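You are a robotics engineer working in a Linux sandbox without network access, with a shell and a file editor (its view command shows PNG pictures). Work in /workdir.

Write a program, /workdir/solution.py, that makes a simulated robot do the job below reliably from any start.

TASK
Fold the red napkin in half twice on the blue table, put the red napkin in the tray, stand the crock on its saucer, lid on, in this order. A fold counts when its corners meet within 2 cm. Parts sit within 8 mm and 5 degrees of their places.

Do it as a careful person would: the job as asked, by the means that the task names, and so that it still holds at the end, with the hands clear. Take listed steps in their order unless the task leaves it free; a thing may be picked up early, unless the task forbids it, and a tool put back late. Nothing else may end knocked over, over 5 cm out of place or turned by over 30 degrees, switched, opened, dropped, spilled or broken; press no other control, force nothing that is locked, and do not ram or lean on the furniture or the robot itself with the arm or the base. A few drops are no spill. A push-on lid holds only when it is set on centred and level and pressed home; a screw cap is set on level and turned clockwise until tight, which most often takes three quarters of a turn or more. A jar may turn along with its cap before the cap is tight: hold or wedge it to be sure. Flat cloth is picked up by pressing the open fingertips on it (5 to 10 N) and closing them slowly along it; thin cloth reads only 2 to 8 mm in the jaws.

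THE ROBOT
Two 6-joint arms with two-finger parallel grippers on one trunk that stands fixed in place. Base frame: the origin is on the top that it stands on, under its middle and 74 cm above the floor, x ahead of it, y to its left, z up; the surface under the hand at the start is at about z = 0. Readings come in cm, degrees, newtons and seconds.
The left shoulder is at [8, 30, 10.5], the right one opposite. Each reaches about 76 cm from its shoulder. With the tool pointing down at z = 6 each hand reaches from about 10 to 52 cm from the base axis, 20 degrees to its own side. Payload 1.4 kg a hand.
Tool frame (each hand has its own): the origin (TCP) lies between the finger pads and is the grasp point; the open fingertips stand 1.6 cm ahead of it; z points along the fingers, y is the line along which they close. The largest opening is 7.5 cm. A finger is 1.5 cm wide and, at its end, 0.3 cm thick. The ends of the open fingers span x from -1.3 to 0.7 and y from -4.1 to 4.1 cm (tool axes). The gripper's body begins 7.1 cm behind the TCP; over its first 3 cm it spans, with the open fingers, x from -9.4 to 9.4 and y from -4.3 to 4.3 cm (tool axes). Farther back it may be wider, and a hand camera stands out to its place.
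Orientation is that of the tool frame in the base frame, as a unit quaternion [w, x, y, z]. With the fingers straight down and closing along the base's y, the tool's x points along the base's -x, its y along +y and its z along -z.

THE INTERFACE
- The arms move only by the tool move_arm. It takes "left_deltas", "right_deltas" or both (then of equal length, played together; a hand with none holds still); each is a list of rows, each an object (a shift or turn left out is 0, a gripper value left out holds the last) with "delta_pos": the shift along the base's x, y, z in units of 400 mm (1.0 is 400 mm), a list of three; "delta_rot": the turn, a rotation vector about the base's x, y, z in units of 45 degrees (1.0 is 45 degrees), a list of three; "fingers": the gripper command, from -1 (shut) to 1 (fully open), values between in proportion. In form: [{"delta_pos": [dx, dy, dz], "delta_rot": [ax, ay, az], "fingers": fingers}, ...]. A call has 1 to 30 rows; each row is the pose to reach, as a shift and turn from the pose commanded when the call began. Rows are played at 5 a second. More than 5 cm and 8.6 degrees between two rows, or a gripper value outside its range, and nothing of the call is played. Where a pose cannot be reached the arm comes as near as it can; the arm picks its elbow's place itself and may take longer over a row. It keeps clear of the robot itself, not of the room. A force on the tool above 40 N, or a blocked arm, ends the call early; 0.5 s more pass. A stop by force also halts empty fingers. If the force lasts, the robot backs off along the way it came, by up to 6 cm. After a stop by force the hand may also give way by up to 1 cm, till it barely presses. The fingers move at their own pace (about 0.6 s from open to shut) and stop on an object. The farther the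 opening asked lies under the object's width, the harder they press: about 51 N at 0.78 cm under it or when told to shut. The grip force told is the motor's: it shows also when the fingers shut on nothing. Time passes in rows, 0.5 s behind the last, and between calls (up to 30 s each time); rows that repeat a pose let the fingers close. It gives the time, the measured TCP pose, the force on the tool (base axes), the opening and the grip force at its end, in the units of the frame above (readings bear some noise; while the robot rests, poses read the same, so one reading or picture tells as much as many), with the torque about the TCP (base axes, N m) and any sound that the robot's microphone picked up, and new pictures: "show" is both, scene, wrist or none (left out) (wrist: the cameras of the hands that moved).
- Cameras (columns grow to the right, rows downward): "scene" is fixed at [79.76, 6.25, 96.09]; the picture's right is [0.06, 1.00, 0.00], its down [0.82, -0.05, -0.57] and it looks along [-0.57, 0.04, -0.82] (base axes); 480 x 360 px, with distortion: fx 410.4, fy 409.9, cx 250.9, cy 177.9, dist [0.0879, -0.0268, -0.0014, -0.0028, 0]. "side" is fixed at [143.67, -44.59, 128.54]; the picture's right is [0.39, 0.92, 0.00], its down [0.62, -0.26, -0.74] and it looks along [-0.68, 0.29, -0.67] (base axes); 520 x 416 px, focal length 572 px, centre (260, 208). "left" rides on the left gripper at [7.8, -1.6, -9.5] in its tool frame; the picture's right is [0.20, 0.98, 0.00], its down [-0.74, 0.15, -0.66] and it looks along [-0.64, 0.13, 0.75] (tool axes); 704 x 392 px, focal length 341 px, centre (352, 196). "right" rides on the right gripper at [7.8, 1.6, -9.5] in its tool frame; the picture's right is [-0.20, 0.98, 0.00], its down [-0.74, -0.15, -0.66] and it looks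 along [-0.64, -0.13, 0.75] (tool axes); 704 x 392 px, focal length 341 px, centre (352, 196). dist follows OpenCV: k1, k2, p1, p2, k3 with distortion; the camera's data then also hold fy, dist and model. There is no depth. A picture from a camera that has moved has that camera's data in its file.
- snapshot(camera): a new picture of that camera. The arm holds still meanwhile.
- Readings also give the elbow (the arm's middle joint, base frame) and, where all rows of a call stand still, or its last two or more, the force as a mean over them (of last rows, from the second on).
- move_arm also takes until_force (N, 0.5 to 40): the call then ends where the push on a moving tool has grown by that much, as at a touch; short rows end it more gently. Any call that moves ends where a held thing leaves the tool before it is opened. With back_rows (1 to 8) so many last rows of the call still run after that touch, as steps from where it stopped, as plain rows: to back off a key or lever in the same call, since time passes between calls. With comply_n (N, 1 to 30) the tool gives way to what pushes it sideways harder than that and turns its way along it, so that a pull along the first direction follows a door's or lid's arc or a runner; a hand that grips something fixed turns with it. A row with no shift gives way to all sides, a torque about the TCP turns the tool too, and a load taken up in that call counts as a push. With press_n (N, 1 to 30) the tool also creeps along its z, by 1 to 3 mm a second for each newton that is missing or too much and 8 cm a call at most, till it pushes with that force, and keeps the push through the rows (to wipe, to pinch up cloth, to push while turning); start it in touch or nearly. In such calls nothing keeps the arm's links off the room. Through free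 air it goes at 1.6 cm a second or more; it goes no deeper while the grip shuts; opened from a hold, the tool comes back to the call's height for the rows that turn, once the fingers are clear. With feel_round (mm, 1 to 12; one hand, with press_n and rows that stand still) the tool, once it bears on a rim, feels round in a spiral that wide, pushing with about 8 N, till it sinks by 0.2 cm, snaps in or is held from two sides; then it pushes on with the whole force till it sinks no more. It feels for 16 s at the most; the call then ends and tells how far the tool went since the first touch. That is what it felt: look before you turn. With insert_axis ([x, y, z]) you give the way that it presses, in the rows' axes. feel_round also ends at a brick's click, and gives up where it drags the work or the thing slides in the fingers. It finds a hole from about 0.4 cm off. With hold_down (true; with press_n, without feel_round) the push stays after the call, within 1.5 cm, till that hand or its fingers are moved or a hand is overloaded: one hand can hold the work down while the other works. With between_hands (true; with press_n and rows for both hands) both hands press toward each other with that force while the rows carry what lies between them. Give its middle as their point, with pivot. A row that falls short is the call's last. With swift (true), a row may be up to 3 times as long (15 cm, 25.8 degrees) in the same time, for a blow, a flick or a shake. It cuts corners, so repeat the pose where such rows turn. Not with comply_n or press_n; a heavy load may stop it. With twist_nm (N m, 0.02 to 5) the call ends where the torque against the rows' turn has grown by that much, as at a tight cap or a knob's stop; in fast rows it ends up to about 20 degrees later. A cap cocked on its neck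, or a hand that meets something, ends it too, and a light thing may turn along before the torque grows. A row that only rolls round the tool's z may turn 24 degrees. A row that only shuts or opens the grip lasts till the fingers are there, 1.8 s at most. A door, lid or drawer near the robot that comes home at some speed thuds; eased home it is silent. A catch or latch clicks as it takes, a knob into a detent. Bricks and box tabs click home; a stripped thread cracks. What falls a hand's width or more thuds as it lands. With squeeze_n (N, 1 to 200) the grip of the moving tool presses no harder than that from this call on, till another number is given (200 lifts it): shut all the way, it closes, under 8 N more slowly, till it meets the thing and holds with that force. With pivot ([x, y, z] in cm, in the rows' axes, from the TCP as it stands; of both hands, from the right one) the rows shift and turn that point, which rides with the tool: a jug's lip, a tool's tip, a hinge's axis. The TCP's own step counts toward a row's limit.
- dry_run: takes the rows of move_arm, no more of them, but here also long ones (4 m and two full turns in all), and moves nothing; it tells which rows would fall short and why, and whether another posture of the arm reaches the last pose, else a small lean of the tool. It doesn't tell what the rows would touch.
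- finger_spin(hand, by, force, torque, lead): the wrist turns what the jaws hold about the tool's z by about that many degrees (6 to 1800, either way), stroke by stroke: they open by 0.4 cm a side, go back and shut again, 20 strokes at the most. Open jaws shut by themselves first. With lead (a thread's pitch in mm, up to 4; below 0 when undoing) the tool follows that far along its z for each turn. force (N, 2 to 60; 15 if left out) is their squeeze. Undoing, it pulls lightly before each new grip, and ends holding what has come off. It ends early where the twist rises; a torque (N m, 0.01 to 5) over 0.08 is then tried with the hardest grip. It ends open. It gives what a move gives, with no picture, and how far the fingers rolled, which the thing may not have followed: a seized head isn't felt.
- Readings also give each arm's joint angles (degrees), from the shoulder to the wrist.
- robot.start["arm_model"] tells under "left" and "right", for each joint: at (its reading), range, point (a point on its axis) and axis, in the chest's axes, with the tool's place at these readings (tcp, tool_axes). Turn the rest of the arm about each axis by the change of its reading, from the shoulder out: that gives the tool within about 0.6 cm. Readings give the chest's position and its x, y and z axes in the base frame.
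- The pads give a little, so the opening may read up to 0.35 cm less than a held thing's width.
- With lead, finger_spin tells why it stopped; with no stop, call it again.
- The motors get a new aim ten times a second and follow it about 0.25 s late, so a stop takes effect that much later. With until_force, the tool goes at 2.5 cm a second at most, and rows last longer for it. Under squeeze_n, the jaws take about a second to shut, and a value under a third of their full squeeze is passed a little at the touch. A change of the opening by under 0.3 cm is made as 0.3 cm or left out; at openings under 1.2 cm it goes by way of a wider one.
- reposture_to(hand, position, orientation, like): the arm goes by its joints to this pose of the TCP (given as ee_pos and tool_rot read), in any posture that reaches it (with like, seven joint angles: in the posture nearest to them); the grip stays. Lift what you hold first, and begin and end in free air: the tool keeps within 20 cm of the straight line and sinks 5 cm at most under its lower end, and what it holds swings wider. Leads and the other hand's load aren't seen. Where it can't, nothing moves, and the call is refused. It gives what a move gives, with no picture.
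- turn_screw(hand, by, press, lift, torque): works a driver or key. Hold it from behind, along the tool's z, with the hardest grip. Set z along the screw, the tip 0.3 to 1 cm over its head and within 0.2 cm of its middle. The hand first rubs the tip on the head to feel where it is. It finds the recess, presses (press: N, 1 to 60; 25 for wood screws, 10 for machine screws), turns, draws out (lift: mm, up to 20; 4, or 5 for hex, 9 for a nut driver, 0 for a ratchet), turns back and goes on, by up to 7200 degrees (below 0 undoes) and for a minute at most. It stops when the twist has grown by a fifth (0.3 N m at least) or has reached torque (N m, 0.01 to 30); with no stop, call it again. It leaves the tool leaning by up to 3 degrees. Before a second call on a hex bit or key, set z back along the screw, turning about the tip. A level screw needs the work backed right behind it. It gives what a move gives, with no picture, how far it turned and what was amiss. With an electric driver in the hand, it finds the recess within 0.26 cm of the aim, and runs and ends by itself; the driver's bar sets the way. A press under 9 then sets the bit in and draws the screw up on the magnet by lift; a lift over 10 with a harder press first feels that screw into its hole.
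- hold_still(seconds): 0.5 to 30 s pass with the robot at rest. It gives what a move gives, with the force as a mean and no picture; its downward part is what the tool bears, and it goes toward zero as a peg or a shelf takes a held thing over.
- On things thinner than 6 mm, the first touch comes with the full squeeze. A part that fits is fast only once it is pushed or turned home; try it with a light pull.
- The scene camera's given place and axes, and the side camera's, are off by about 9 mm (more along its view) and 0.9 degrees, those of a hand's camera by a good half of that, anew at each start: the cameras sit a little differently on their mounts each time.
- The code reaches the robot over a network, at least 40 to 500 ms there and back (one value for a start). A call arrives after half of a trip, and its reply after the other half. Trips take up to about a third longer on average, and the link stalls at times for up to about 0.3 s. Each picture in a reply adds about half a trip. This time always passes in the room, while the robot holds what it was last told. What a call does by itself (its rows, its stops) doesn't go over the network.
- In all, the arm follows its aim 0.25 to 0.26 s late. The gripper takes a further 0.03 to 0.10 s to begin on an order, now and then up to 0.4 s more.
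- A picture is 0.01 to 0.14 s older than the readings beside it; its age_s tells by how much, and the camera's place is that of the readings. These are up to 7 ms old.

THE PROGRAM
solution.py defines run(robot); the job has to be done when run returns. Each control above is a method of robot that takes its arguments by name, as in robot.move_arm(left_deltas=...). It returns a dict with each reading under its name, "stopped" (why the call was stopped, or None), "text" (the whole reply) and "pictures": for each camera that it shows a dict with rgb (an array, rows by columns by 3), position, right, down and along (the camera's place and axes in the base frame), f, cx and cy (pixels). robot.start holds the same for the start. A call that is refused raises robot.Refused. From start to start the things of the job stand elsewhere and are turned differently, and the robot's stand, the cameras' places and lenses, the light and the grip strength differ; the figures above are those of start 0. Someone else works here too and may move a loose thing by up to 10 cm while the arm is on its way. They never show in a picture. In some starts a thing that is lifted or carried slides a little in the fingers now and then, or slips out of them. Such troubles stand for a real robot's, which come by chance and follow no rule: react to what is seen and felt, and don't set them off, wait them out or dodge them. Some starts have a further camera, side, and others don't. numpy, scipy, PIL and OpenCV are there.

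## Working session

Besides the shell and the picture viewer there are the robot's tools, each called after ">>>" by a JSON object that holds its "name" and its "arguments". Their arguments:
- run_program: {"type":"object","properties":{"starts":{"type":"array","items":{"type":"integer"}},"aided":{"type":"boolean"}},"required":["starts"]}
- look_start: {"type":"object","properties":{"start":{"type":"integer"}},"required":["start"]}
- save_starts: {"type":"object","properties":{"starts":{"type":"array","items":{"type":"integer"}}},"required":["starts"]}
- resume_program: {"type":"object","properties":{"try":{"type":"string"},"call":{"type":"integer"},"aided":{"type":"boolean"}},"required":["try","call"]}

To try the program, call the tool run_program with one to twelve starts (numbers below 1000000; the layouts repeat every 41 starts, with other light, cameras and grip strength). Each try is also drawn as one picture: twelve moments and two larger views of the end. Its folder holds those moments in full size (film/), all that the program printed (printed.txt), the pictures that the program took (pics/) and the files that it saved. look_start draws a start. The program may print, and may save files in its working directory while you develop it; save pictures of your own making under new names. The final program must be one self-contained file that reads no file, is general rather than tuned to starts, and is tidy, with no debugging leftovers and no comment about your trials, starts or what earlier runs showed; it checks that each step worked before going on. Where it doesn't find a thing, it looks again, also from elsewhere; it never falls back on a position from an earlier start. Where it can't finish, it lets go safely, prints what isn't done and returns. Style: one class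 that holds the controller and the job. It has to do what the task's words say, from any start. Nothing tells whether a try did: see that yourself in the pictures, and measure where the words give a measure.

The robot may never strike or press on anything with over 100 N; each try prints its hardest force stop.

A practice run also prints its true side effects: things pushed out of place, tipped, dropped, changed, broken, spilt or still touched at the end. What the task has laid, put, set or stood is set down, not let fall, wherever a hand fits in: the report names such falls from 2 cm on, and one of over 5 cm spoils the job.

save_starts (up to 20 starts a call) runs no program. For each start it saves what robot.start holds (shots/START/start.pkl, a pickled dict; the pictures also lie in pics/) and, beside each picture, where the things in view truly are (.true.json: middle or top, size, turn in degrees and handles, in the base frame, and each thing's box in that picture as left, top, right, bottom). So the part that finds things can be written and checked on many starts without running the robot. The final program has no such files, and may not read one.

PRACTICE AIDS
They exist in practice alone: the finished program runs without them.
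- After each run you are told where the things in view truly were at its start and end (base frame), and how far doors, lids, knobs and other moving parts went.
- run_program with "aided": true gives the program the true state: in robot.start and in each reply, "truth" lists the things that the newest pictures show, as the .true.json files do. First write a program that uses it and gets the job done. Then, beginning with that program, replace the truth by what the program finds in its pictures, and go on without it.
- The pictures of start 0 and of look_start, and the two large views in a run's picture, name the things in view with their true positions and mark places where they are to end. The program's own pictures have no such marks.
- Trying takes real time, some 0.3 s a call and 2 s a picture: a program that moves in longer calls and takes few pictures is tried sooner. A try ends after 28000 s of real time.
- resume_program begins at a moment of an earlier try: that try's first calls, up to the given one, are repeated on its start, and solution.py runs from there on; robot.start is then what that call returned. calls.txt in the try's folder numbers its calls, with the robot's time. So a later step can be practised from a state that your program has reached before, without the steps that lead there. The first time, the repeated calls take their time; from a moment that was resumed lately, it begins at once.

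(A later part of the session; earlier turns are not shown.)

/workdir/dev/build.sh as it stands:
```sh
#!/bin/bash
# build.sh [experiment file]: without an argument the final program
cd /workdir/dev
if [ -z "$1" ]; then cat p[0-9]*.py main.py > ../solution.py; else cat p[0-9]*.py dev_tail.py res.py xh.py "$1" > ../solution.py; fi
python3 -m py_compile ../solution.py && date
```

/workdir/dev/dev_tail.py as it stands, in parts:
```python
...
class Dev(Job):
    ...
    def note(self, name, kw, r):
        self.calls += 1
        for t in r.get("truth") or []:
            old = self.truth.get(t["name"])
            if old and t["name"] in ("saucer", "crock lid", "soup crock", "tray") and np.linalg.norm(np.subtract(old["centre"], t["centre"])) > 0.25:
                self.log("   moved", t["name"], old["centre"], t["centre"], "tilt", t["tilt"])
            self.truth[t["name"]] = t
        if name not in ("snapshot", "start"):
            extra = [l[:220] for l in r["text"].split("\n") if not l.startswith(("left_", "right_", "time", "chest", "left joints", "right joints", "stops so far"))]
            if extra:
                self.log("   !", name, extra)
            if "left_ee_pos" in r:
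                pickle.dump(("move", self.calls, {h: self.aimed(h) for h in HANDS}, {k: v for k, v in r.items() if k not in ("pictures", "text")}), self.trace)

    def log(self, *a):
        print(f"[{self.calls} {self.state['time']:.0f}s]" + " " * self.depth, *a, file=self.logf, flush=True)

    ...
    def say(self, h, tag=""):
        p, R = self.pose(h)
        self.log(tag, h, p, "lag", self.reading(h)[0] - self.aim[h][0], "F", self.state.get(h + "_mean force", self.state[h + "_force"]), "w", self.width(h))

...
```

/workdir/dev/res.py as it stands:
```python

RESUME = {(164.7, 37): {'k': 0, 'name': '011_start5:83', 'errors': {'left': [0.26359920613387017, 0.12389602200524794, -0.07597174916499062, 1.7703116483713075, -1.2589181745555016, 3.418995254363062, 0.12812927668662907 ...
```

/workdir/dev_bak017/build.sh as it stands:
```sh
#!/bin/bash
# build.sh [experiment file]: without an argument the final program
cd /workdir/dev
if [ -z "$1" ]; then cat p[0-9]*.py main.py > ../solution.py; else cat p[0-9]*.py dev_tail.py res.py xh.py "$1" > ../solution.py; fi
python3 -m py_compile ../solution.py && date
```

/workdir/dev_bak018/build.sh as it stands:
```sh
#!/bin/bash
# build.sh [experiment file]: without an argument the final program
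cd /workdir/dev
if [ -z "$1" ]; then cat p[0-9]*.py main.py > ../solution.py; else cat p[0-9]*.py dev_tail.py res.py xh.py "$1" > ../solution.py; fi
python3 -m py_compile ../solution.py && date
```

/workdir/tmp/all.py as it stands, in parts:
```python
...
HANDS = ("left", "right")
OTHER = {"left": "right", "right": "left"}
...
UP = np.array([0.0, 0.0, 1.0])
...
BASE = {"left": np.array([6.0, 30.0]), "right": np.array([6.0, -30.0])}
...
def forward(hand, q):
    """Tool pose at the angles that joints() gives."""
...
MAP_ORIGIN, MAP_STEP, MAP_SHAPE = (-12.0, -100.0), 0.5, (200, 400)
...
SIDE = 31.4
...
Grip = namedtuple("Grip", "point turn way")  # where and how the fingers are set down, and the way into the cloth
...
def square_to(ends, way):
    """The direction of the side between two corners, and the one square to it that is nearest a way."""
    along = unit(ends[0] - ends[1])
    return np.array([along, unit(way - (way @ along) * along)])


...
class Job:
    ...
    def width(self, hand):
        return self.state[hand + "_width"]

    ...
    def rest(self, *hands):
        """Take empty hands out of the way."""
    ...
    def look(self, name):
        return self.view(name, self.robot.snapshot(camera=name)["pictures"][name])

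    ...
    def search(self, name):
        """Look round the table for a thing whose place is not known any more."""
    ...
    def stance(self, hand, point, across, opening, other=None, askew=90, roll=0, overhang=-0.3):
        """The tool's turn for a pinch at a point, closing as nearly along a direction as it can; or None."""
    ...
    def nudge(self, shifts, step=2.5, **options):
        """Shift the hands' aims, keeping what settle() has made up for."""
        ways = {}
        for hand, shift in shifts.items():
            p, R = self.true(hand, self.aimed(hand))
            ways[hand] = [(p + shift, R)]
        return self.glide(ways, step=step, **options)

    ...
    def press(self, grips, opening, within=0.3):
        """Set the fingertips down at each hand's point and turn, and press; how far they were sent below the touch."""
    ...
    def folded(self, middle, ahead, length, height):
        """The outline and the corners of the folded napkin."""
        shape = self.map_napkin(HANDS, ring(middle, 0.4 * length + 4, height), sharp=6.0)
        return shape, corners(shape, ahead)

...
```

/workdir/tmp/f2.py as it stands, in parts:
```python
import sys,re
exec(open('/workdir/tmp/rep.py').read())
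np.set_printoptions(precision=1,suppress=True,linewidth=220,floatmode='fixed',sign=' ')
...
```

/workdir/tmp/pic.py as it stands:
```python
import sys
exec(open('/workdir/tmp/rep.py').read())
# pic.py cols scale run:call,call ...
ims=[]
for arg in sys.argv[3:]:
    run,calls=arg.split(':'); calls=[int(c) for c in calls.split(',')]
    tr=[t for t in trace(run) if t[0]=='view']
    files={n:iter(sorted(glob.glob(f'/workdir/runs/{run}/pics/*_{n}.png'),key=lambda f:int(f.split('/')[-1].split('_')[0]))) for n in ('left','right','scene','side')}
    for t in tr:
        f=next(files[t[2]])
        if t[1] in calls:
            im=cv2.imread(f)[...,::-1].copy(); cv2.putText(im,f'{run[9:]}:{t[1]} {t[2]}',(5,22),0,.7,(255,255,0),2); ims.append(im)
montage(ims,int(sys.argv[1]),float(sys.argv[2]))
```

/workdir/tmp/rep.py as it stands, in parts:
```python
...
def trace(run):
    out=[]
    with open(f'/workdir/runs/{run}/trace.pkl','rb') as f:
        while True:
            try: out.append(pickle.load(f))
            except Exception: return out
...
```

View /workdir/tmp/m.png

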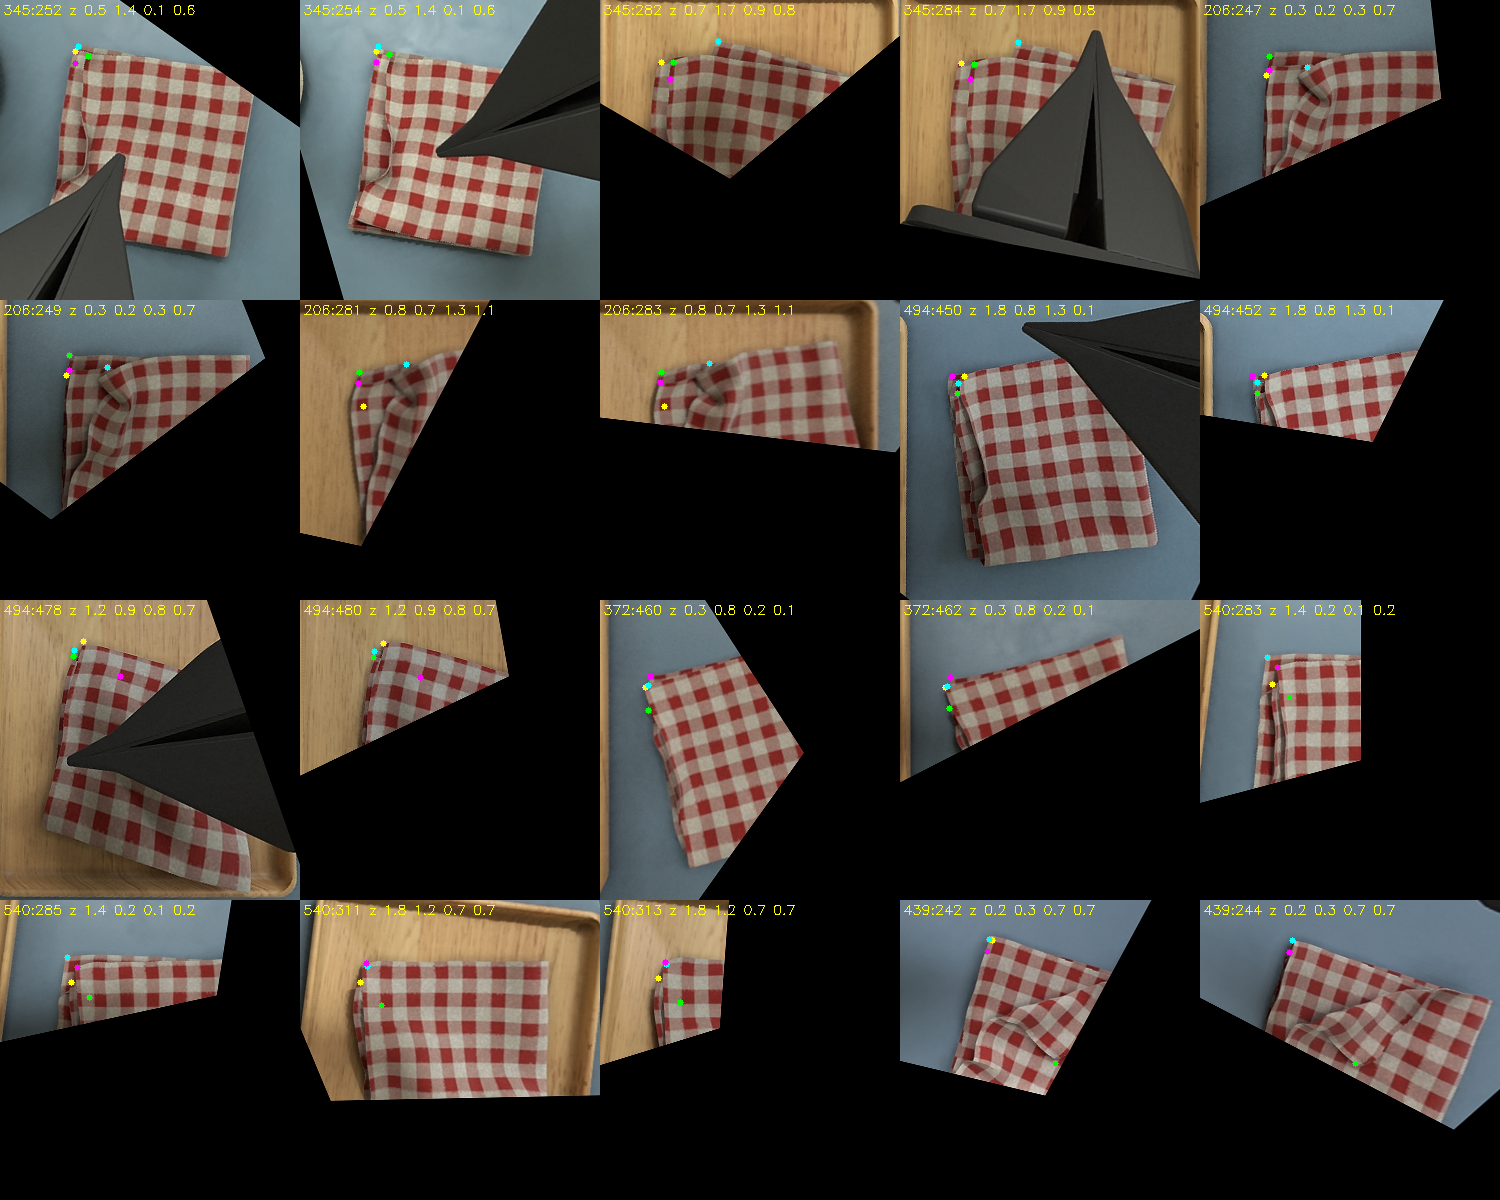

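```bash
cd /workdir; cat > tmp/mkres.py <<'E'
"""mkres.py run:call ... -> dev/res.py with what the program knew at those moments"""
import sys,re,base64,zlib
exec(open('/workdir/tmp/rep.py').read())
out={}
for k,arg in enumerate(sys.argv[1:]):
    run,call=arg.split(':'); call=int(call); T=trace(run)
    v=[t for t in T if t[0]=='view' and t[1]<=call][-1]; m=[t for t in T if t[0]=='move' and t[1]<=call][-1]
    zone=[t for t in T if t[0]=='zone' and t[1]<=call][-1][2]
    L=lambda d:{k:(x.tolist() if hasattr(x,'tolist') else x) for k,x in d.items()}
    top=(zone.pop('inside')>-1).astype(np.uint8)
    st=v[4] if v[1]>m[1] else m[3]
    out[(round(st['time'],1),round(st['left_ee_pos'][0]))]=dict(k=k,name=arg,errors=L(v[5]),places=L(v[6]),aim=L(m[2]),zone=L(zone),top=base64.b64encode(zlib.compress(top.tobytes())).decode())
open('/workdir/dev/res.py','w').write('\nRESUME = '+repr(out)+'\n')
E
cat > dev/xh.py <<'E'


def resume(j):
    import base64, zlib
    key = min(RESUME, key=lambda k: abs(k[0] - j.state["time"]) + abs(k[1] - j.state["left_ee_pos"][0]))
    d = RESUME[key]
    j.errors = {k: np.array(v) for k, v in d["errors"].items()}
    j.places = {k: None if v is None else np.array(v) for k, v in d["places"].items()}
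    j.aim = {h: forward(h, np.array(q)) for h, q in d["aim"].items()}
    j.jaws = {h: 0.0 if j.width(h) < 1.2 else j.width(h) for h in HANDS}
    for k, v in d["zone"].items():
        setattr(j, k, np.array(v) if isinstance(v, list) else v)
    top = np.frombuffer(zlib.decompress(base64.b64decode(d["top"])), np.uint8).reshape(MAP_SHAPE).copy()
    j.inside = cv2.distanceTransform(top, cv2.DIST_L2, 3) * MAP_STEP - 1
    pickle.dump(("zone", j.calls, dict(middle=j.middle, axes=j.axes, near=j.near, far=j.far, inside=j.inside)), j.trace)
    j.log("resume", d["name"], d["k"])
    return d["k"]


def own(j):
    return np.array(j.truth["red napkin"]["own_corners"])


def meet(j):
    C = own(j)
    D = np.linalg.norm(C[:, None] - C[None], axis=2)
    return round(float(min(max(D[0, 1], D[2, 3]), max(D[1, 2], D[3, 0]))), 1), round(float(D.max()), 1)


def ev(j, tag, **kw):
    pickle.dump(("ev", j.calls, tag, dict(kw, C=own(j), t=j.state["time"])), j.trace)
    j.trace.flush()


def pairs(j, tag):
    C = own(j)
    m = meet(j)
    if m[1] < 12:
        b = C[:, 2].argmin()
        j.log("P", tag, m, *[np.round(c - C[0] * (1, 1, 0), 1) for c in C], "top", j.truth["red napkin"]["top_z"])
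    else:
        ps = min(([(0, 1), (3, 2)], [(1, 2), (0, 3)]), key=lambda ps: sum(np.linalg.norm(C[a] - C[b]) for a, b in ps))
        j.log("P", tag, m, *[f"{a}-{b} {np.round(C[a, :2] - C[b, :2], 1)} z {C[a, 2]} {C[b, 2]} at {C[b, :2]}" for a, b in ps], "top", j.truth["red napkin"]["top_z"])
E
cat > dev/x13.py <<'E'


def experiment(j):
    resume(j)
    j.look("scene")
    pairs(j, "start")
    c = np.array(j.truth["red napkin"]["centre"][:2])
    shape, box = j.folded(c, j.axes[:2, 0], SIDE, 0.6)
    along, way = square_to(box[[1, 2]], box[0] - box[1])
    mid = box[[1, 2]].mean(0)
    for inset in (1.2, 0.8):
        for s in (0, 6, -6, 11, -11):
            point = mid + s * along + inset * way
            hand = min(HANDS, key=lambda h: np.linalg.norm(point - BASE[h]))
            j.rest(OTHER[hand])
            R = j.stance(hand, point, along, 7.0, askew=10)
            depth = j.press({hand: Grip(point, R, along)}, 7.0)[hand]
            j.say(hand, "pressed")
            j.nudge({hand: (5 + depth) * UP})
            pairs(j, f"{inset} {s}")
        shape, box = j.folded(c, j.axes[:2, 0], SIDE, 0.6)
        along, way = square_to(box[[1, 2]], box[0] - box[1])
        mid = box[[1, 2]].mean(0)
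E
python3 tmp/mkres.py 018_start439:177 018_start540:217 018_start439:152 018_start540:192 018_start345:167 018_start345:192; dev/build.sh x13.py
```

```text
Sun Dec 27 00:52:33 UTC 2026
```

>>> {"name": "resume_program", "arguments": {"try": "018_start540", "call": 217, "aided": true}}

```text
start 540: the program ran to its end; ended at 404 s after 82 calls; force stops 0; side effects: none; picture: runs/019_start540/film.png
truly, at the start (base frame, cm): red napkin middle [34.6, 15.0, 1.5], its own corners [[41.6, 14.3, 0.1], [35.3, 20.9, 0.1], [25.5, 19.4, 0.3], [29.6, -0.2, 0.3]], 27% lying open; blue table top [19.5, 10.0, 0.0], turned 90.0 degrees; tray tray top [38.0, 45.0, 0.6], turned 90.0 degrees; saucer middle [42.6, -7.2, 0.8], turned -45.0 degrees; soup crock middle [29.2, -28.7, 3.3], turned 82.0 degrees; crock lid middle [17.0, -13.8, 2.0], turned 163.0 degrees; tray middle [38.0, 45.0, 1.1], turned 90.0 degrees
truly, at the end (base frame, cm): red napkin middle [42.6, 17.8, 0.2], its own corners [[47.7, 2.1, 0.3], [48.0, 31.2, 1.3], [51.0, 32.6, 0.2], [49.0, 2.0, 1.1]], 51% lying open; blue table top [19.5, 10.0, 0.0], turned 90.0 degrees; tray tray top [37.0, 47.1, 0.6], turned 83.0 degrees; saucer middle [42.6, -7.2, 0.8], turned -45.0 degrees; soup crock middle [29.2, -28.7, 3.3], turned 82.0 degrees; crock lid middle [17.0, -13.8, 2.0], turned 163.0 degrees; tray middle [37.0, 47.1, 1.1], turned 83.0 degrees
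```

```bash
cd /workdir; d=$(ls -d runs/* | tail -1); echo $d; cut -c1-220 $d/log.txt | grep -v " nap "
```

```text
runs/019_start540
[0 302s] resume 018_start540:217 1
[1 302s] P start (3.4, 30.5) 1-2 [-3.  -1.4] z 1.2 0.3 at [51.4 32.6] 0-3 [-1.4  0.3] z 0.4 1.1 at [50.3  2.1] top 1.6
[2 302s]    ! move_arm ['left hand out of reach, approached as far as the arm can: row 2 (row 2: joint 4 at its end (1 is at the shoulder); short by 3.7 cm and 5.0 degrees)']
[10 308s] map area 507 box [[51.6, 32.9], [36.1, 35.2], [34.7, 2.3], [51.0, 1.5]] sides [15.63 32.94 16.31 31.43] blunt [0.81 1.33 0.5  0.69] ragged 0.74
[15 317s] pressed left [36.76 18.82  1.6 ] lag [-0.1  -0.37  2.07] F [2.3, -1.8, 10.6] w 7.02
[16 318s] P 1.2 0 (3.4, 30.3) 1-2 [-3.  -1.4] z 1.2 0.3 at [51.4 32.5] 0-3 [-1.3  0.2] z 0.4 1.1 at [50.   2.2] top 1.6
[20 323s] pressed left [37.07 24.61  1.6 ] lag [-0.29 -0.29  1.86] F [2.2, -1.9, 9.4] w 7.02
[21 324s] P 1.2 6 (3.5, 30.3) 1-2 [-3.  -1.4] z 1.3 0.3 at [51.3 32.5] 0-3 [-1.4  0. ] z 0.4 1.1 at [50.1  2.3] top 1.6
[25 328s] pressed left [36.51 12.47  1.63] lag [-0.03 -0.29  2.29] F [2.6, -0.3, 9.9] w 7.02
[26 330s] P 1.2 -6 (3.5, 30.6) 1-2 [-3.  -1.4] z 1.2 0.2 at [51.3 32.5] 0-3 [-1.3  0. ] z 0.3 1.1 at [49.4  2.1] top 1.4
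[30 335s] pressed left [37.18 29.76  1.63] lag [-0.07  0.13  2.05] F [5.2, 1.0, 10.6] w 7.02
[31 336s] P 1.2 11 (3.5, 30.6) 1-2 [-3.  -1.4] z 1.3 0.2 at [51.1 32.6] 0-3 [-1.2  0. ] z 0.3 1.1 at [49.4  2.1] top 1.4
[35 341s] pressed left [35.96  7.75  1.65] lag [-0.25 -0.38  2.13] F [1.7, -1.0, 9.0] w 7.02
[36 342s] P 1.2 -11 (3.5, 30.7) 1-2 [-3.  -1.4] z 1.3 0.2 at [51.1 32.6] 0-3 [-1.3  0.1] z 0.3 1.1 at [49.3  2. ] top 1.3
[45 355s] map area 507 box [[51.7, 32.6], [35.8, 35.6], [34.1, 2.4], [49.5, 1.5]] sides [16.15 33.22 15.46 31.16] blunt [0.47 1.39 0.31 0.76] ragged 1.12
[52 366s] pressed left [35.77 18.76  1.65] lag [-0.18 -0.13  2.1 ] F [7.7, -2.5, 10.8] w 6.99
[53 367s] P 0.8 0 (3.5, 30.7) 1-2 [-3.  -1.4] z 1.3 0.2 at [51.1 32.6] 0-3 [-1.3  0.1] z 0.3 1.1 at [49.3  2. ] top 1.3
[57 372s] pressed left [36.2  24.89  1.62] lag [-0.36 -0.25  1.97] F [1.5, -2.0, 9.1] w 6.99
[58 373s] P 0.8 6 (3.5, 30.6) 1-2 [-3.  -1.4] z 1.3 0.2 at [51.  32.6] 0-3 [-1.3  0. ] z 0.3 1.1 at [49.3  2.1] top 1.3
[62 378s] pressed left [35.28 12.88  1.61] lag [-0.21 -0.19  2.21] F [3.6, -1.5, 11.0] w 6.99
[63 379s] P 0.8 -6 (3.5, 30.6) 1-2 [-3.  -1.4] z 1.3 0.2 at [51.  32.6] 0-3 [-1.2  0.1] z 0.3 1.1 at [49.1  2.1] top 1.3
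[67 384s] pressed left [36.47 29.94  1.61] lag [-0.27 -0.21  1.95] F [0.2, -0.4, 9.8] w 6.99
[68 385s] P 0.8 11 (3.5, 30.6) 1-2 [-3.  -1.4] z 1.3 0.2 at [51.  32.6] 0-3 [-1.2  0.1] z 0.3 1.1 at [49.1  2.1] top 1.3
[72 390s] pressed left [35.32  7.71  1.64] lag [-0.36 -0.43  2.26] F [6.0, -4.4, 10.0] w 6.99
[73 392s] P 0.8 -11 (3.5, 30.7) 1-2 [-3.  -1.4] z 1.3 0.2 at [51.  32.6] 0-3 [-1.3  0.1] z 0.3 1.1 at [49.  2.] top 1.3
[82 404s] map area 499 box [[51.1, 33.1], [35.8, 35.3], [33.6, 2.6], [49.4, 1.4]] sides [15.45 32.78 15.82 31.73] blunt [0.77 1.12 0.11 0.88] ragged 0.75
[82 404s] real 235
```

```bash
cd /workdir; cat > tmp/curl.py <<'E'
import re,glob,sys,numpy as np
for d in sorted(glob.glob('/workdir/runs/01[678]_*')):
    n=[0]*4; out=[]; last=None; st=''
    for l in open(d+'/log.txt'):
        m=re.search(r'pinch (\w+).* w ([\d.]+) corner (\d) at ([\d.]+)',l)
        if m and float(m[4])<3.5: n[int(m[3])]+=1
        if '> smooth' in l: st='s'
        if '> fold_once' in l: break
        m=re.search(r'nap  (\[\[.*\]\]) ([\d.]+) ([\d.]+) sides',l)
        if m and float(m[2])>0.93:
            C=np.array(eval(m[1])); out.append(st+' '.join(f'{n[k]}:{C[k,2]:.1f}' for k in range(4))); st=''
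    print(d[14:],' | '.join(out[:6]))
E
python3 tmp/curl.py
```

```text
016_start0 1:0.1 1:0.1 1:0.5 1:0.9 | s1:0.1 1:0.1 1:0.3 1:1.0
016_start128 1:0.7 2:0.6 1:0.1 2:0.2 | s1:0.6 2:0.8 1:0.1 2:0.2
016_start173 1:0.1 3:1.1 2:0.1 1:0.1 | s1:0.1 3:1.1 2:0.1 1:0.1
016_start216 1:0.1 1:0.8 2:1.5 1:1.4 | s1:0.1 1:0.7 2:0.7 1:1.5
016_start259 1:0.6 2:1.0 3:0.7 1:0.1 | s1:0.4 2:0.6 3:0.4 1:0.1
016_start309 
016_start329 
016_start375 1:0.2 1:-2.4 1:2.4 2:1.1 | 1:0.2 1:-4.1 1:2.7 2:1.1
016_start429 
016_start43 1:0.1 1:0.9 1:0.1 1:0.9 | s1:0.1 1:0.6 1:0.1 1:0.9
016_start480 4:0.1 1:0.1 1:0.5 1:0.1 | 4:0.1 2:3.3 1:-0.8 1:0.1 | 4:0.1 2:3.3 1:-2.3 1:0.1
016_start85 1:0.1 1:1.1 2:1.1 1:0.0 | 2:0.7 1:1.0 2:-0.6 2:1.1 | s2:0.5 1:0.8 2:0.1 2:1.2
017_start492 1:0.1 1:0.1 2:1.3 1:1.0 | s1:0.1 1:0.1 2:1.3 1:1.0
017_start535 2:0.1 2:0.1 2:1.8 3:1.0 | s2:0.1 2:0.1 2:0.5 3:1.0 | s2:0.1 2:0.1 2:0.1 3:1.0 | 3:0.1 2:0.1 2:0.3 4:1.0 | 3:0.1 3:2.7 3:0.1 4:0.9 | 3:1.0 3:0.9 4:0.4 4:0.1
017_start577 1:1.2 2:0.8 1:0.8 1:0.1 | s1:0.3 2:0.8 1:0.8 1:0.1
017_start624 1:0.8 1:0.1 2:0.1 1:0.9 | s1:0.1 1:0.1 2:0.1 1:0.9
017_start657 1:1.0 1:0.5 1:0.1 2:1.0 | 1:1.0 1:0.5 1:0.1 2:1.0 | s1:1.0 1:0.5 1:0.1 2:1.0
017_start708 2:1.7 2:0.9 3:0.5 3:1.1 | s2:1.6 2:0.7 3:0.5 3:1.1
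017_start776 5:0.1 1:-0.1 2:-0.1 3:1.1 | 6:0.1 1:0.1 2:0.1 4:1.9 | 7:0.1 1:0.7 2:0.1 4:2.0 | 8:0.1 1:0.0 2:-0.2 4:1.0
017_start801 0:0.9 2:0.9 1:0.4 1:0.1
017_start827 2:1.0 2:1.2 1:0.1 2:0.1 | s2:1.0 2:1.2 1:0.1 2:0.1
017_start888 1:0.1 1:1.0 1:0.8 1:0.8 | s1:0.1 1:1.0 1:0.1 1:0.7
017_start931 3:0.8 1:0.1 1:0.1 1:1.7 | 4:0.1 1:0.1 1:0.1 2:1.6 | s4:0.1 1:0.1 1:0.1 2:1.7
017_start979 1:0.6 1:0.1 1:0.1 2:1.2 | 1:0.6 1:0.1 1:0.1 2:1.2 | s1:0.4 1:0.1 1:0.1 2:1.2
018_start202 
018_start206 1:1.9 1:1.0 1:0.4 2:1.5 | s1:1.3 1:0.5 1:0.5 2:0.5
018_start293 2:0.3 3:0.2 4:0.1 2:0.1 | s2:0.4 3:0.1 4:0.1 2:0.1 | 2:0.4 3:-1.8 5:0.1 3:0.1
018_start345 3:0.1 0:0.1 1:1.2 2:1.1 | s3:0.1 0:0.1 1:0.1 2:0.7
018_start372 1:0.3 1:1.6 2:1.1 1:0.1 | 2:0.1 1:0.1 2:0.1 2:1.4 | s2:0.1 1:0.1 2:0.1 2:1.3
018_start439 1:0.1 2:0.1 1:0.6 1:0.1 | s1:0.1 2:0.1 1:0.6 1:0.1
018_start470 3:0.8 2:0.7 2:-0.3 4:1.9 | 8:1.5 2:0.7 2:0.5 6:0.7
018_start494 1:0.1 1:0.9 1:0.1 1:1.3 | s1:0.1 1:0.9 1:0.1 1:1.0 | s1:0.1 1:0.9 1:0.1 1:1.0 | 1:0.1 2:1.0 2:1.5 1:0.1 | s1:0.1 2:0.6 2:0.9 1:0.1 | 2:0.1 2:0.6 2:0.9 2:1.5
018_start540 1:0.9 3:0.1 1:0.1 2:1.1 | s1:0.9 3:0.1 1:0.2 2:1.1 | 1:0.9 3:0.1 1:0.2 2:1.1 | s1:0.9 3:0.1 1:0.3 2:1.1
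018_start586 
018_start660 1:0.1 1:0.9 1:0.1 1:1.3 | s1:0.1 1:0.9 1:0.2 1:1.5 | s1:0.1 1:0.7 1:0.2 1:1.5
018_start702 1:0.1 1:0.1 1:0.3 1:1.2 | s1:0.1 1:0.1 1:0.3 1:1.1 | s1:0.1 1:0.1 1:0.3 1:1.1 | 1:0.1 2:1.9 1:0.3 1:1.1 | 1:0.1 2:2.1 1:0.2 1:1.1 | 2:0.1 5:1.3 3:1.4 3:1.6
```

```bash
cd /workdir; rm -f tmp/m.png; python3 tmp/maps.py 018 104 15 202 293 470 702 660 494; grep -E "pinch|> (draw_out|take_side|open_out|smooth)" runs/018_start202/log.txt | cut -c1-150 | head -50
```

```text
[24 32s]  > draw_out shape207
[31 47s]   pinch left [34.1, 32.1] at [32.29 32.73  0.12] op 4.0 y [-1.0, 0.3, 0.0] z [-0.0, 0.0, -1.0] w 0.0 corner 0 at 3.9
[43 63s]   pinch left [33.1, 34.9] at [30.86 35.55  0.11] op 5.0 y [-1.0, 0.3, 0.0] z [-0.0, 0.0, -1.0] w 0.18 corner 0 at 0.8
[55 88s]   pinch right [30.4, 16.5] at [30.46 18.48  0.06] op 4.0 y [0.1, -1.0, -0.0] z [0.1, 0.0, -1.0] w 0.18 corner 2 at 2.0
[55 88s]  > open_out
[72 118s]   pinch left [32.5, 32.2] at [30.72 32.72  0.1 ] op 4.0 y [-1.0, 0.2, 0.0] z [-0.1, -0.2, -1.0] w 0.18 corner 3 at 0.7
[97 159s]   pinch left [35.4, 46.3] at [33.77 45.17  0.53] op 4.0 y [-0.7, -0.7, 0.1] z [0.3, -0.4, -0.9] w 0.0 corner 0 at 6.8
[115 183s]   pinch left [33.2, 45.5] at [32.44 43.91  0.46] op 5.0 y [-0.4, -0.9, 0.1] z [0.4, -0.2, -0.9] w 0.18 corner 0 at 5.7
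[133 216s]   pinch left [31.3, 37.6] at [29.37 37.9   0.  ] op 4.0 y [-1.0, 0.1, 0.0] z [-0.0, 0.0, -1.0] w 0.18 corner 1 at 0.2
[159 255s]  > take_side {r:([28.0, 20.6] [-0.5, 0.9]) l:([36.9, 46.4] [-0.8, -0.6])}
[165 267s]   pinch right [28.0, 20.6] at [26.53 21.98  0.35] op 4.0 y [-0.5, 0.9, 0.1] z [0.4, 0.2, -0.9] w 0.33 corner 3 at 0.8
[165 267s]   pinch left [36.9, 46.4] at [35.37 45.35 -0.02] op 4.0 y [-0.8, -0.6, 0.0] z [-0.0, -0.0, -1.0] w 0.15 corner 0 at 0.3
[191 308s]  pinch right [46.5, 19.5] at [44.95 20.86  0.57] op 4.0 y [-0.7, 0.7, 0.0] z [0.4, 0.5, -0.8] w 0.15 corner 2 at 4.0
[198 318s]  pinch left [45.9, 48.6] at [45.67 46.87  0.04] op 4.0 y [0.3, 0.9, -0.0] z [-0.0, -0.0, -1.0] w 0.15 corner 1 at 2.4
[198 318s]  > open_out
[222 354s]   pinch left [33.3, 47.0] at [32.06 45.58 -0.  ] op 4.0 y [-0.7, -0.7, 0.0] z [-0.0, -0.0, -1.0] w 0.15 corner 0 at 1.5
[241 386s]   pinch left [29.3, 32.4] at [27.52 31.88  0.01] op 4.0 y [-0.9, -0.3, 0.0] z [-0.0, -0.0, -1.0] w 0.22 corner 1 at 0.7
[259 423s]   pinch left [24.6, 51.7] at [23.39 50.36  0.23] op 4.0 y [-0.7, -0.8, 0.0] z [-0.0, -0.0, -1.0] w 0.15 corner 0 at 3.7
[282 458s]  > draw_out shape487
[289 470s]   pinch left [16.3, 52.0] at [16.41 50.06  0.38] op 4.0 y [-0.1, 1.0, -0.0] z [0.0, -0.0, -1.0] w 0.15 corner 0 at 0.9
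[304 501s]   pinch right [31.6, 17.5] at [30.6  19.33  0.44] op 4.0 y [-0.2, 1.0, 0.1] z [0.4, 0.1, -0.9] w 0.15 corner 2 at 2.7
[304 501s]  > open_out
[321 528s]   pinch left [31.1, 35.1] at [29.33 34.47 -0.01] op 4.0 y [-0.9, -0.4, 0.0] z [-0.0, -0.0, -1.0] w 0.18 corner 1 at 2.5
[345 566s]   pinch left [35.0, 42.6] at [33.15 42.48  0.39] op 4.0 y [-0.9, -0.4, 0.0] z [0.2, -0.5, -0.9] w 0.18 corner 0 at 6.4
```

View /workdir/tmp/m.png

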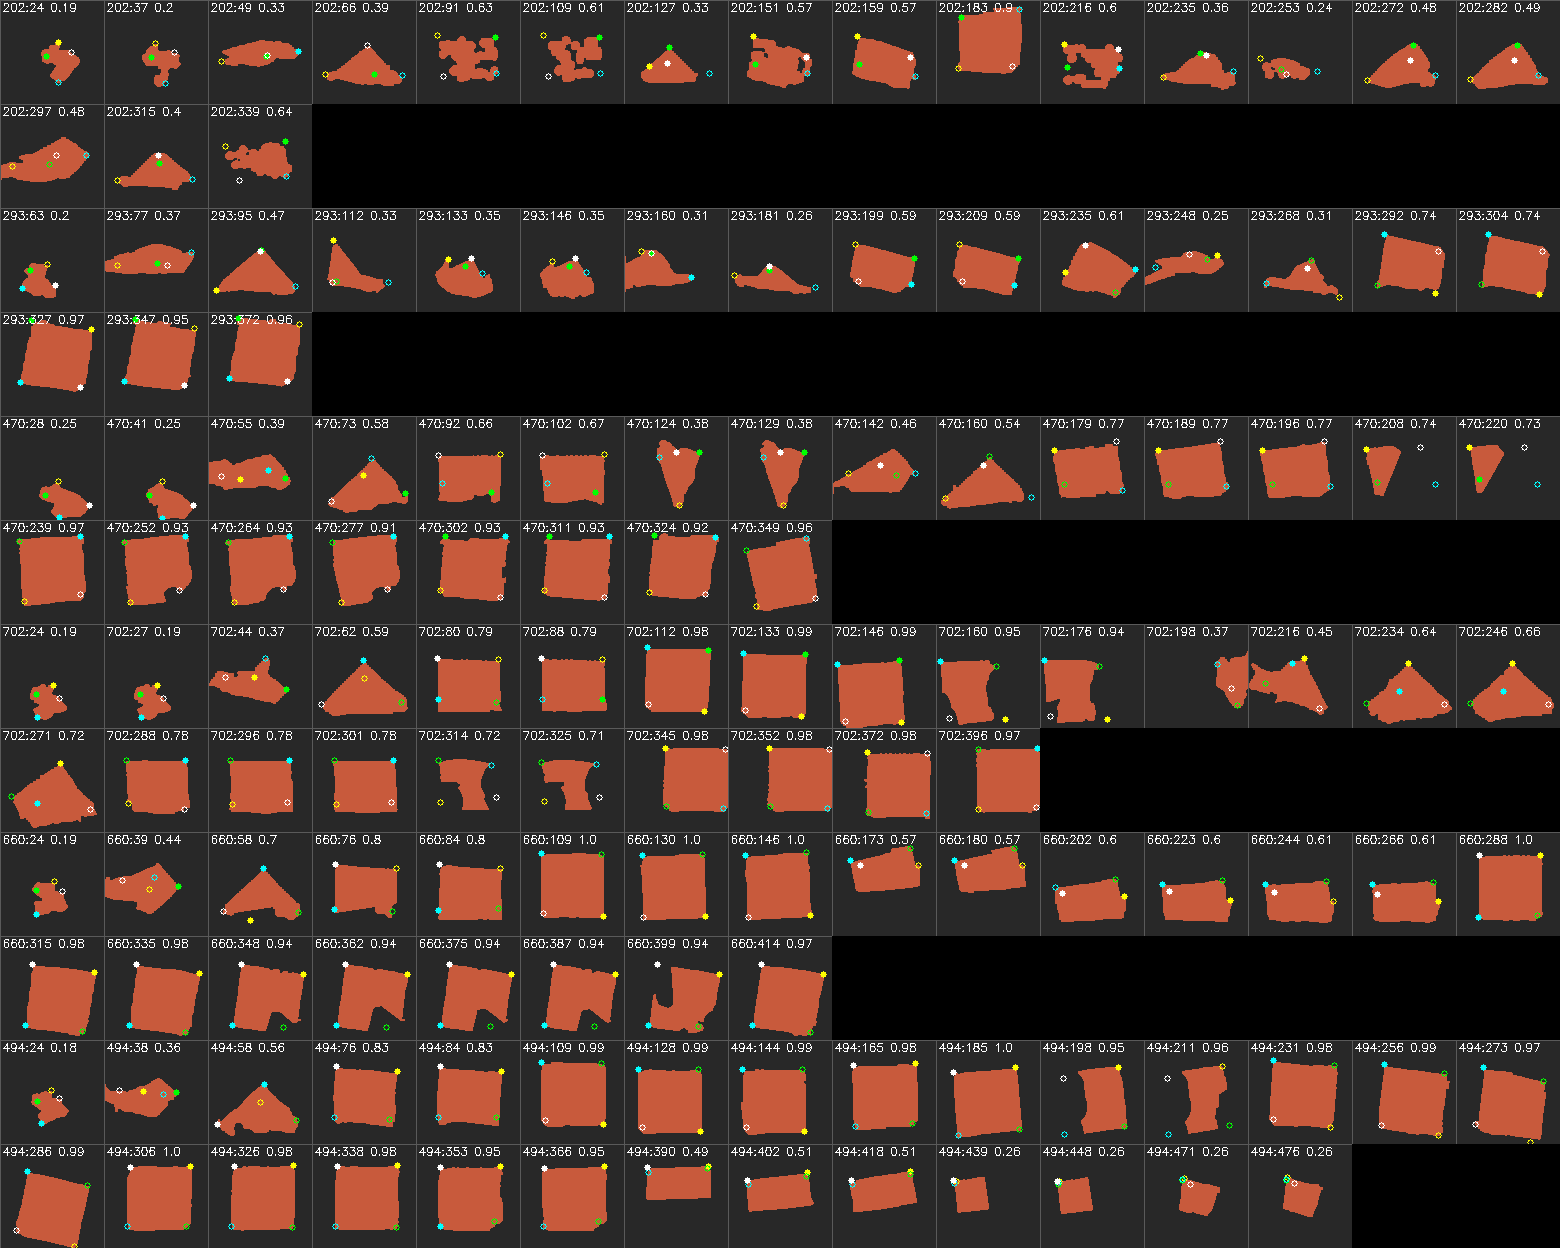

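```bash
cd /workdir; for s in 470:100:109 540:386:397 702:146:181; do IFS=: read a b c <<< "$s"; awk -v b=$b -v c=$c '{n=substr($1,2)+0} n>=b && n<=c' runs/018_start$a/log.txt | grep -vE "nap " | cut -c1-200; echo; done; for s in 372:195:203 372:258:266 494:126:134 494:270:277; do IFS=: read a b c <<< "$s"; awk -v b=$b -v c=$c '{n=substr($1,2)+0} n>=b && n<=c' runs/018_start$a/log.txt | grep -vE "nap " | cut -c1-300; echo; done; awk '{n=substr($1,2)+0} n>=143 && n<=196' runs/018_start372/log.txt | grep -vE "nap " | cut -c1-200
```

```text
[102 171s]  map area 705 box [[38.4, 33.3], [14.9, 30.8], [16.1, 1.1], [38.4, 1.1]] sides [23.57 29.7  22.29 32.2 ] blunt [1.41 0.64 0.38 0.73] ragged 1.29
[102 171s]  > take_side {r:([36.9, 2.5] [-0.7, 0.7]) l:([36.3, 31.9] [-0.6, -0.8])}
[107 178s]      moved tray [28.0, 45.0, 1.1] [30.7, 44.8, 1.7] tilt 3
[108 180s]      moved tray [30.7, 44.8, 1.7] [30.2, 42.3, 1.4] tilt 1
[108 181s]   pinch right [36.9, 2.5] at [35.28  4.56  0.36] op 5.2 y [-0.7, 0.7, 0.0] z [-0.0, 0.0, -1.0] w 0.19 corner 0 at 1.0
[108 181s]   pinch left [36.3, 31.9] at [35.57 29.44  0.38] op 5.2 y [0.2, 1.0, -0.0] z [-0.0, -0.0, -1.0] w 0.58 corner 3 at 2.2
[108 181s]  < take_side {r:[35.3, 4.6, 0.4] l:[35.6, 29.4, 0.4]}
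[108 181s]  > lay_out
[109 181s]      moved tray [30.2, 42.3, 1.4] [46.0, 33.5, 30.9] tilt 62

[390 547s]  map area 726 box [[26.9, 38.9], [13.7, 25.3], [19.9, -8.0], [44.6, 13.7]] sides [18.95 33.87 32.85 30.77] blunt [2.17 1.15 4.75 0.81] ragged 1.70
[390 547s]  > take_side {r:([42.8, 13.9] [-1.0, 0.1]) l:([26.7, 35.8] [-0.1, -1.0])}
[396 555s]      moved tray [37.0, 47.1, 1.1] [36.9, 46.9, 1.8] tilt 3
[397 556s]      moved tray [36.9, 46.9, 1.8] [35.7, 44.2, 1.4] tilt 1
[397 558s]   pinch right [42.8, 13.9] at [40.77 13.25  0.67] op 4.0 y [-1.0, 0.1, 0.1] z [0.0, 0.5, -0.9] w 0.16 corner 2 at 1.9
[397 558s]   pinch left [26.7, 35.8] at [26.52 33.8   0.6 ] op 4.0 y [0.1, 1.0, -0.0] z [-0.0, -0.0, -1.0] w 0.68 corner 3 at 1.7
[397 558s]  < take_side {r:[40.8, 13.3, 0.7] l:[26.5, 33.8, 0.6]}
[397 558s]  > lay_out

[146 214s]  map area 989 box [[43.4, 37.0], [11.6, 35.2], [15.1, 3.6], [45.6, 5.3]] sides [31.92 31.87 30.52 31.78] blunt [0.55 2.44 0.69 0.72] ragged 0.74
[146 214s]  > take_side {r:([44.0, 6.6] [-0.7, 0.7]) l:([42.3, 35.6] [-0.7, -0.7])}
[154 225s]   pinch right [44.0, 6.6] at [41.73  8.05  0.6 ] op 5.2 y [-0.7, 0.7, 0.0] z [0.2, 0.3, -0.9] w 0.18 corner 1 at 1.4
[154 225s]   pinch left [42.3, 35.6] at [40.31 34.56 -0.11] op 5.2 y [0.9, 0.4, -0.0] z [-0.0, -0.0, -1.0] w 0.0 corner 2 at 6.7
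[154 225s]   let_go {'left': '[38.9, 34.2, 1.8]'}
[160 230s]   map area 646 box [[44.9, 37.1], [13.3, 35.6], [16.0, 11.0], [46.1, 11.0]] sides [31.71 24.8  30.07 26.18] blunt [0.45 7.11 0.69 1.94] ragged 5.14
[168 239s]   pinch left [43.9, 36.1] at [42.32 35.56 -0.1 ] op 4.0 y [0.9, 0.3, -0.0] z [-0.0, -0.0, -1.0] w 0.0 corner 2 at 5.0
[168 239s]   let_go {'left': '[41.1, 35.2, 1.4]'}
[176 247s]   map area 659 box [[46.0, 37.9], [14.7, 35.5], [15.8, 12.4], [46.0, 10.3]] sides [31.36 23.15 30.24 27.54] blunt [0.46 4.42 0.72 1.92] ragged 6.52
[180 252s]      moved tray [38.0, 50.0, 1.1] [41.8, 49.5, 1.2] tilt 1
[181 254s]      moved tray [41.8, 49.5, 1.2] [41.4, 47.9, 1.3] tilt 1
[181 255s]   pinch left [44.7, 36.7] at [44.01 34.55  0.43] op 5.0 y [0.4, 0.9, -0.0] z [-0.0, -0.0, -1.0] w 0.58 corner 2 at 1.1
[181 255s]  < take_side {r:[41.7, 8.0, 0.6] l:[44.0, 34.6, 0.4]}
[181 255s]  > lay_out

[199 298s]   map area 959 box [[46.3, 28.8], [14.2, 26.4], [19.1, -4.9], [47.7, -2.4]] sides [32.19 31.71 28.7  31.17] blunt [0.83 1.06 0.84 0.8 ] ragged 0.82
[200 298s]      ! move_arm ['left hand out of reach, approached as far as the arm can: row 5 (row 5: the arm would meet the other arm; short by 2.1 cm and 6.0 degrees)']
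[201 301s]      ! move_arm ['left hand out of reach, approached as far as the arm can: row 1 (row 1: the arm would meet the other arm; short by 2.6 cm and 2.0 degrees)']
[202 302s]      ! move_arm ['left hand out of reach, approached as far as the arm can: row 1 (row 1: the arm would meet the other arm; short by 1.5 cm and 3.0 degrees)']
[203 304s]   X take_side a hand did not get to the napkin
[203 304s]  X fold_once a hand did not get to the napkin
[203 304s] Unfinished('a hand did not get to the napkin')
[203 304s] > put_down

[262 384s]   map area 947 box [[46.1, 28.9], [14.2, 26.1], [20.1, -5.0], [48.6, -1.4]] sides [32.07 31.63 28.74 30.39] blunt [0.59 1.12 0.8  0.8 ] ragged 1.00
[263 384s]      ! move_arm ['left hand out of reach, approached as far as the arm can: row 4 (row 4: the arm would meet the other arm; short by 2.9 cm and 8.0 degrees)']
[264 387s]      ! move_arm ['left hand out of reach, approached as far as the arm can: row 1 (row 1: the arm would meet the other arm; short by 2.4 cm and 4.0 degrees)']
[265 388s]      ! move_arm ['left hand out of reach, approached as far as the arm can: row 1 (row 1: the arm would meet the other arm; short by 1.7 cm and 2.0 degrees)']
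[266 390s]   X take_side a hand did not get to the napkin
[266 390s]  X fold_once a hand did not get to the napkin
[266 390s] Unfinished('a hand did not get to the napkin')
[266 390s] > put_down

[128 184s]  map area 990 box [[44.9, 31.9], [13.0, 31.9], [13.7, -0.1], [44.2, -0.1]] sides [31.92 32.01 30.54 32.01] blunt [1.44 2.05 0.63 0.88] ragged 1.02
[128 184s]  > smooth [[44.9, 31.9], [13.0, 31.9], [13.7, -0.1], [44.2, -0.1]] (0)
[134 193s]   X smooth a hand did not get to the napkin
[134 193s]  X spread a hand did not get to the napkin
[134 193s] Unfinished('a hand did not get to the napkin')
[134 193s] > put_down

[270 384s]     ! move_arm ["left hand out of reach, approached as far as the arm can: row 3 (row 3: the arm would meet the robot's body; short by 1.9 cm and 13.0 degrees)"]
[273 389s]  map area 954 box [[46.1, 24.3], [13.9, 28.2], [10.2, -3.5], [38.4, -6.3]] sides [32.42 31.91 28.35 31.53] blunt [1.34 1.89 0.51 0.79] ragged 1.18
[273 389s]  > take_side {r:([11.1, -2.4] [0.8, 0.6]) l:([15.5, 25.9] [0.8, -0.6])}
[274 389s]      ! move_arm ["left hand out of reach, approached as far as the arm can: row 1 (row 1: the arm would meet the robot's body; short by 0.9 cm and 11.0 degrees)"]
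[275 390s]      ! move_arm ["left hand out of reach, approached as far as the arm can: row 9 (row 9: the arm would meet the robot's body; short by 0.2 cm and 8.0 degrees)"]
[276 393s]      ! move_arm ["left hand out of reach, approached as far as the arm can: row 1 (row 1: the arm would meet the robot's body; short by 0.5 cm and 5.0 degrees)"]
[277 395s]   X take_side a hand did not get to the napkin
[277 395s]  X spread a hand did not get to the napkin
[277 395s] Unfinished('a hand did not get to the napkin')
[277 395s] > put_down

[143 229s]  map area 994 box [[45.8, 28.7], [14.6, 26.5], [16.7, -5.3], [47.8, -3.0]] sides [31.22 31.88 31.18 31.84] blunt [0.04 0.6  0.27 0.98] ragged 0.45
[143 229s] < spread ([[45.8, 28.7], [14.6, 26.5], [16.7, -5.3], [47.8, -3.0]] {r:([17.8, -4.2] [0.6, 0.8]) l:([16.0, 25.2] [0.8, -0.6])})
[143 229s] variant 5.2 2.3 hang
[143 229s] > fold_once [[45.8, 28.7], [14.6, 26.5], [16.7, -5.3], [47.8, -3.0]] {r:([17.8, -4.2] [0.6, 0.8]) l:([16.0, 25.2] [0.8, -0.6])}
[147 235s]  > take_side {r:([17.8, -4.2] [0.6, 0.8]) l:([16.0, 25.2] [0.8, -0.6])}
[149 238s]      ! move_arm ["left hand out of reach, approached as far as the arm can: row 2 (row 2: the arm would meet the robot's body; short by 0.7 cm and 0.0 degrees)"]
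[150 240s]      ! move_arm ["left hand out of reach, approached as far as the arm can: row 1 (row 1: the arm would meet the robot's body; short by 1.1 cm and 2.0 degrees)"]
[151 240s]      ! move_arm ["left hand out of reach, approached as far as the arm can: row 1 (row 1: the arm would meet the robot's body; short by 0.6 cm and 1.0 degrees)"]
[152 241s]      ! move_arm ["left hand out of reach, approached as far as the arm can: row 1 (row 1: the arm would meet the robot's body; short by 0.7 cm and 0.0 degrees)"]
[154 244s]      ! move_arm ['right hand out of reach, approached as far as the arm can: row 1 (row 1: the arm would meet the other arm; short by 2.0 cm and 0.0 degrees)']
[154 245s]   pinch right [17.8, -4.2] at [19.25 -2.44  2.07] op 5.2 y [-0.6, -0.8, -0.0] z [0.0, 0.0, -1.0] w 0.0 corner 0 at 4.0
[154 245s]   pinch left [16.0, 25.2] at [18.37 24.37  5.44] op 5.2 y [1.0, -0.2, 0.0] z [0.1, 0.2, -1.0] w 0.0 corner 3 at 6.6
[154 245s]   let_go {'left': '[18.7, 24.1, 6.8]'}
[160 252s]   map area 957 box [[46.2, 28.7], [14.2, 26.3], [19.2, -4.9], [47.7, -2.7]] sides [32.12 31.6  28.61 31.47] blunt [0.71 1.06 0.77 0.94] ragged 0.87
[163 256s]      ! move_arm ["left hand out of reach, approached as far as the arm can: row 1 (row 1: the arm would meet the robot's body; short by 0.5 cm and 1.0 degrees)"]
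[164 256s]      ! move_arm ["left hand out of reach, approached as far as the arm can: row 1 (row 1: the arm would meet the robot's body; short by 0.5 cm and 0.0 degrees)"]
[165 257s]      ! move_arm ["left hand out of reach, approached as far as the arm can: row 1 (row 1: the arm would meet the robot's body; short by 0.7 cm and 0.0 degrees)"]
[167 262s]   pinch left [15.6, 24.9] at [17.75 24.77  2.69] op 4.0 y [1.0, -0.0, 0.0] z [0.0, 0.1, -1.0] w 0.0 corner 3 at 5.6
[167 262s]   let_go {'left': '[18.3, 24.1, 5.8]'}
[173 267s]   map area 956 box [[46.4, 28.8], [14.2, 26.4], [19.1, -4.8], [47.7, -2.5]] sides [32.23 31.59 28.64 31.33] blunt [0.88 0.88 0.78 0.81] ragged 0.88
[175 270s]      ! move_arm ["left hand out of reach, approached as far as the arm can: row 2 (row 2: the arm would meet the robot's body; short by 1.5 cm and 1.0 degrees)"]
[176 271s]      ! move_arm ["left hand out of reach, approached as far as the arm can: row 1 (row 1: the arm would meet the robot's body; short by 1.2 cm and 2.0 degrees)"]
[177 272s]      ! move_arm ["left hand out of reach, approached as far as the arm can: row 1 (row 1: the arm would meet the robot's body; short by 0.6 cm and 1.0 degrees)"]
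[180 277s]   pinch left [15.8, 25.0] at [17.86 24.71  5.29] op 5.0 y [1.0, -0.1, 0.0] z [0.0, 0.1, -1.0] w 0.0 corner 3 at 8.2
[180 277s]   let_go {'left': '[18.6, 23.8, 8.6]'}
[186 283s]   map area 955 box [[46.3, 28.8], [14.3, 26.3], [19.0, -4.9], [47.7, -2.5]] sides [32.1  31.56 28.82 31.36] blunt [0.8  0.99 0.7  0.86] ragged 0.83
[188 285s]      ! move_arm ["left hand out of reach, approached as far as the arm can: row 2 (row 2: the arm would meet the robot's body; short by 2.4 cm and 2.0 degrees)"]
[189 286s]      ! move_arm ["left hand out of reach, approached as far as the arm can: row 1 (row 1: the arm would meet the robot's body; short by 1.1 cm and 1.0 degrees)"]
[190 287s]      ! move_arm ["left hand out of reach, approached as far as the arm can: row 1 (row 1: the arm would meet the robot's body; short by 0.7 cm and 0.0 degrees)"]
[191 288s]      ! move_arm ["left hand out of reach, approached as far as the arm can: row 1 (row 1: the arm would meet the robot's body; short by 0.8 cm and 0.0 degrees)"]
[193 293s]   pinch left [16.0, 24.6] at [18.93 23.93  7.16] op 6.0 y [1.0, -0.2, 0.0] z [0.1, 0.1, -1.0] w 0.0 corner 3 at 10.2
[193 293s]   let_go {'left': '[19.6, 23.2, 10.3]'}
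```

```bash
cd /workdir; rm -f tmp/m.png; python3 tmp/pic.py 3 0.7 018_start202:87,89,91 018_start586:3,4,6,7,23,25,28
```

```text
(no output)
```

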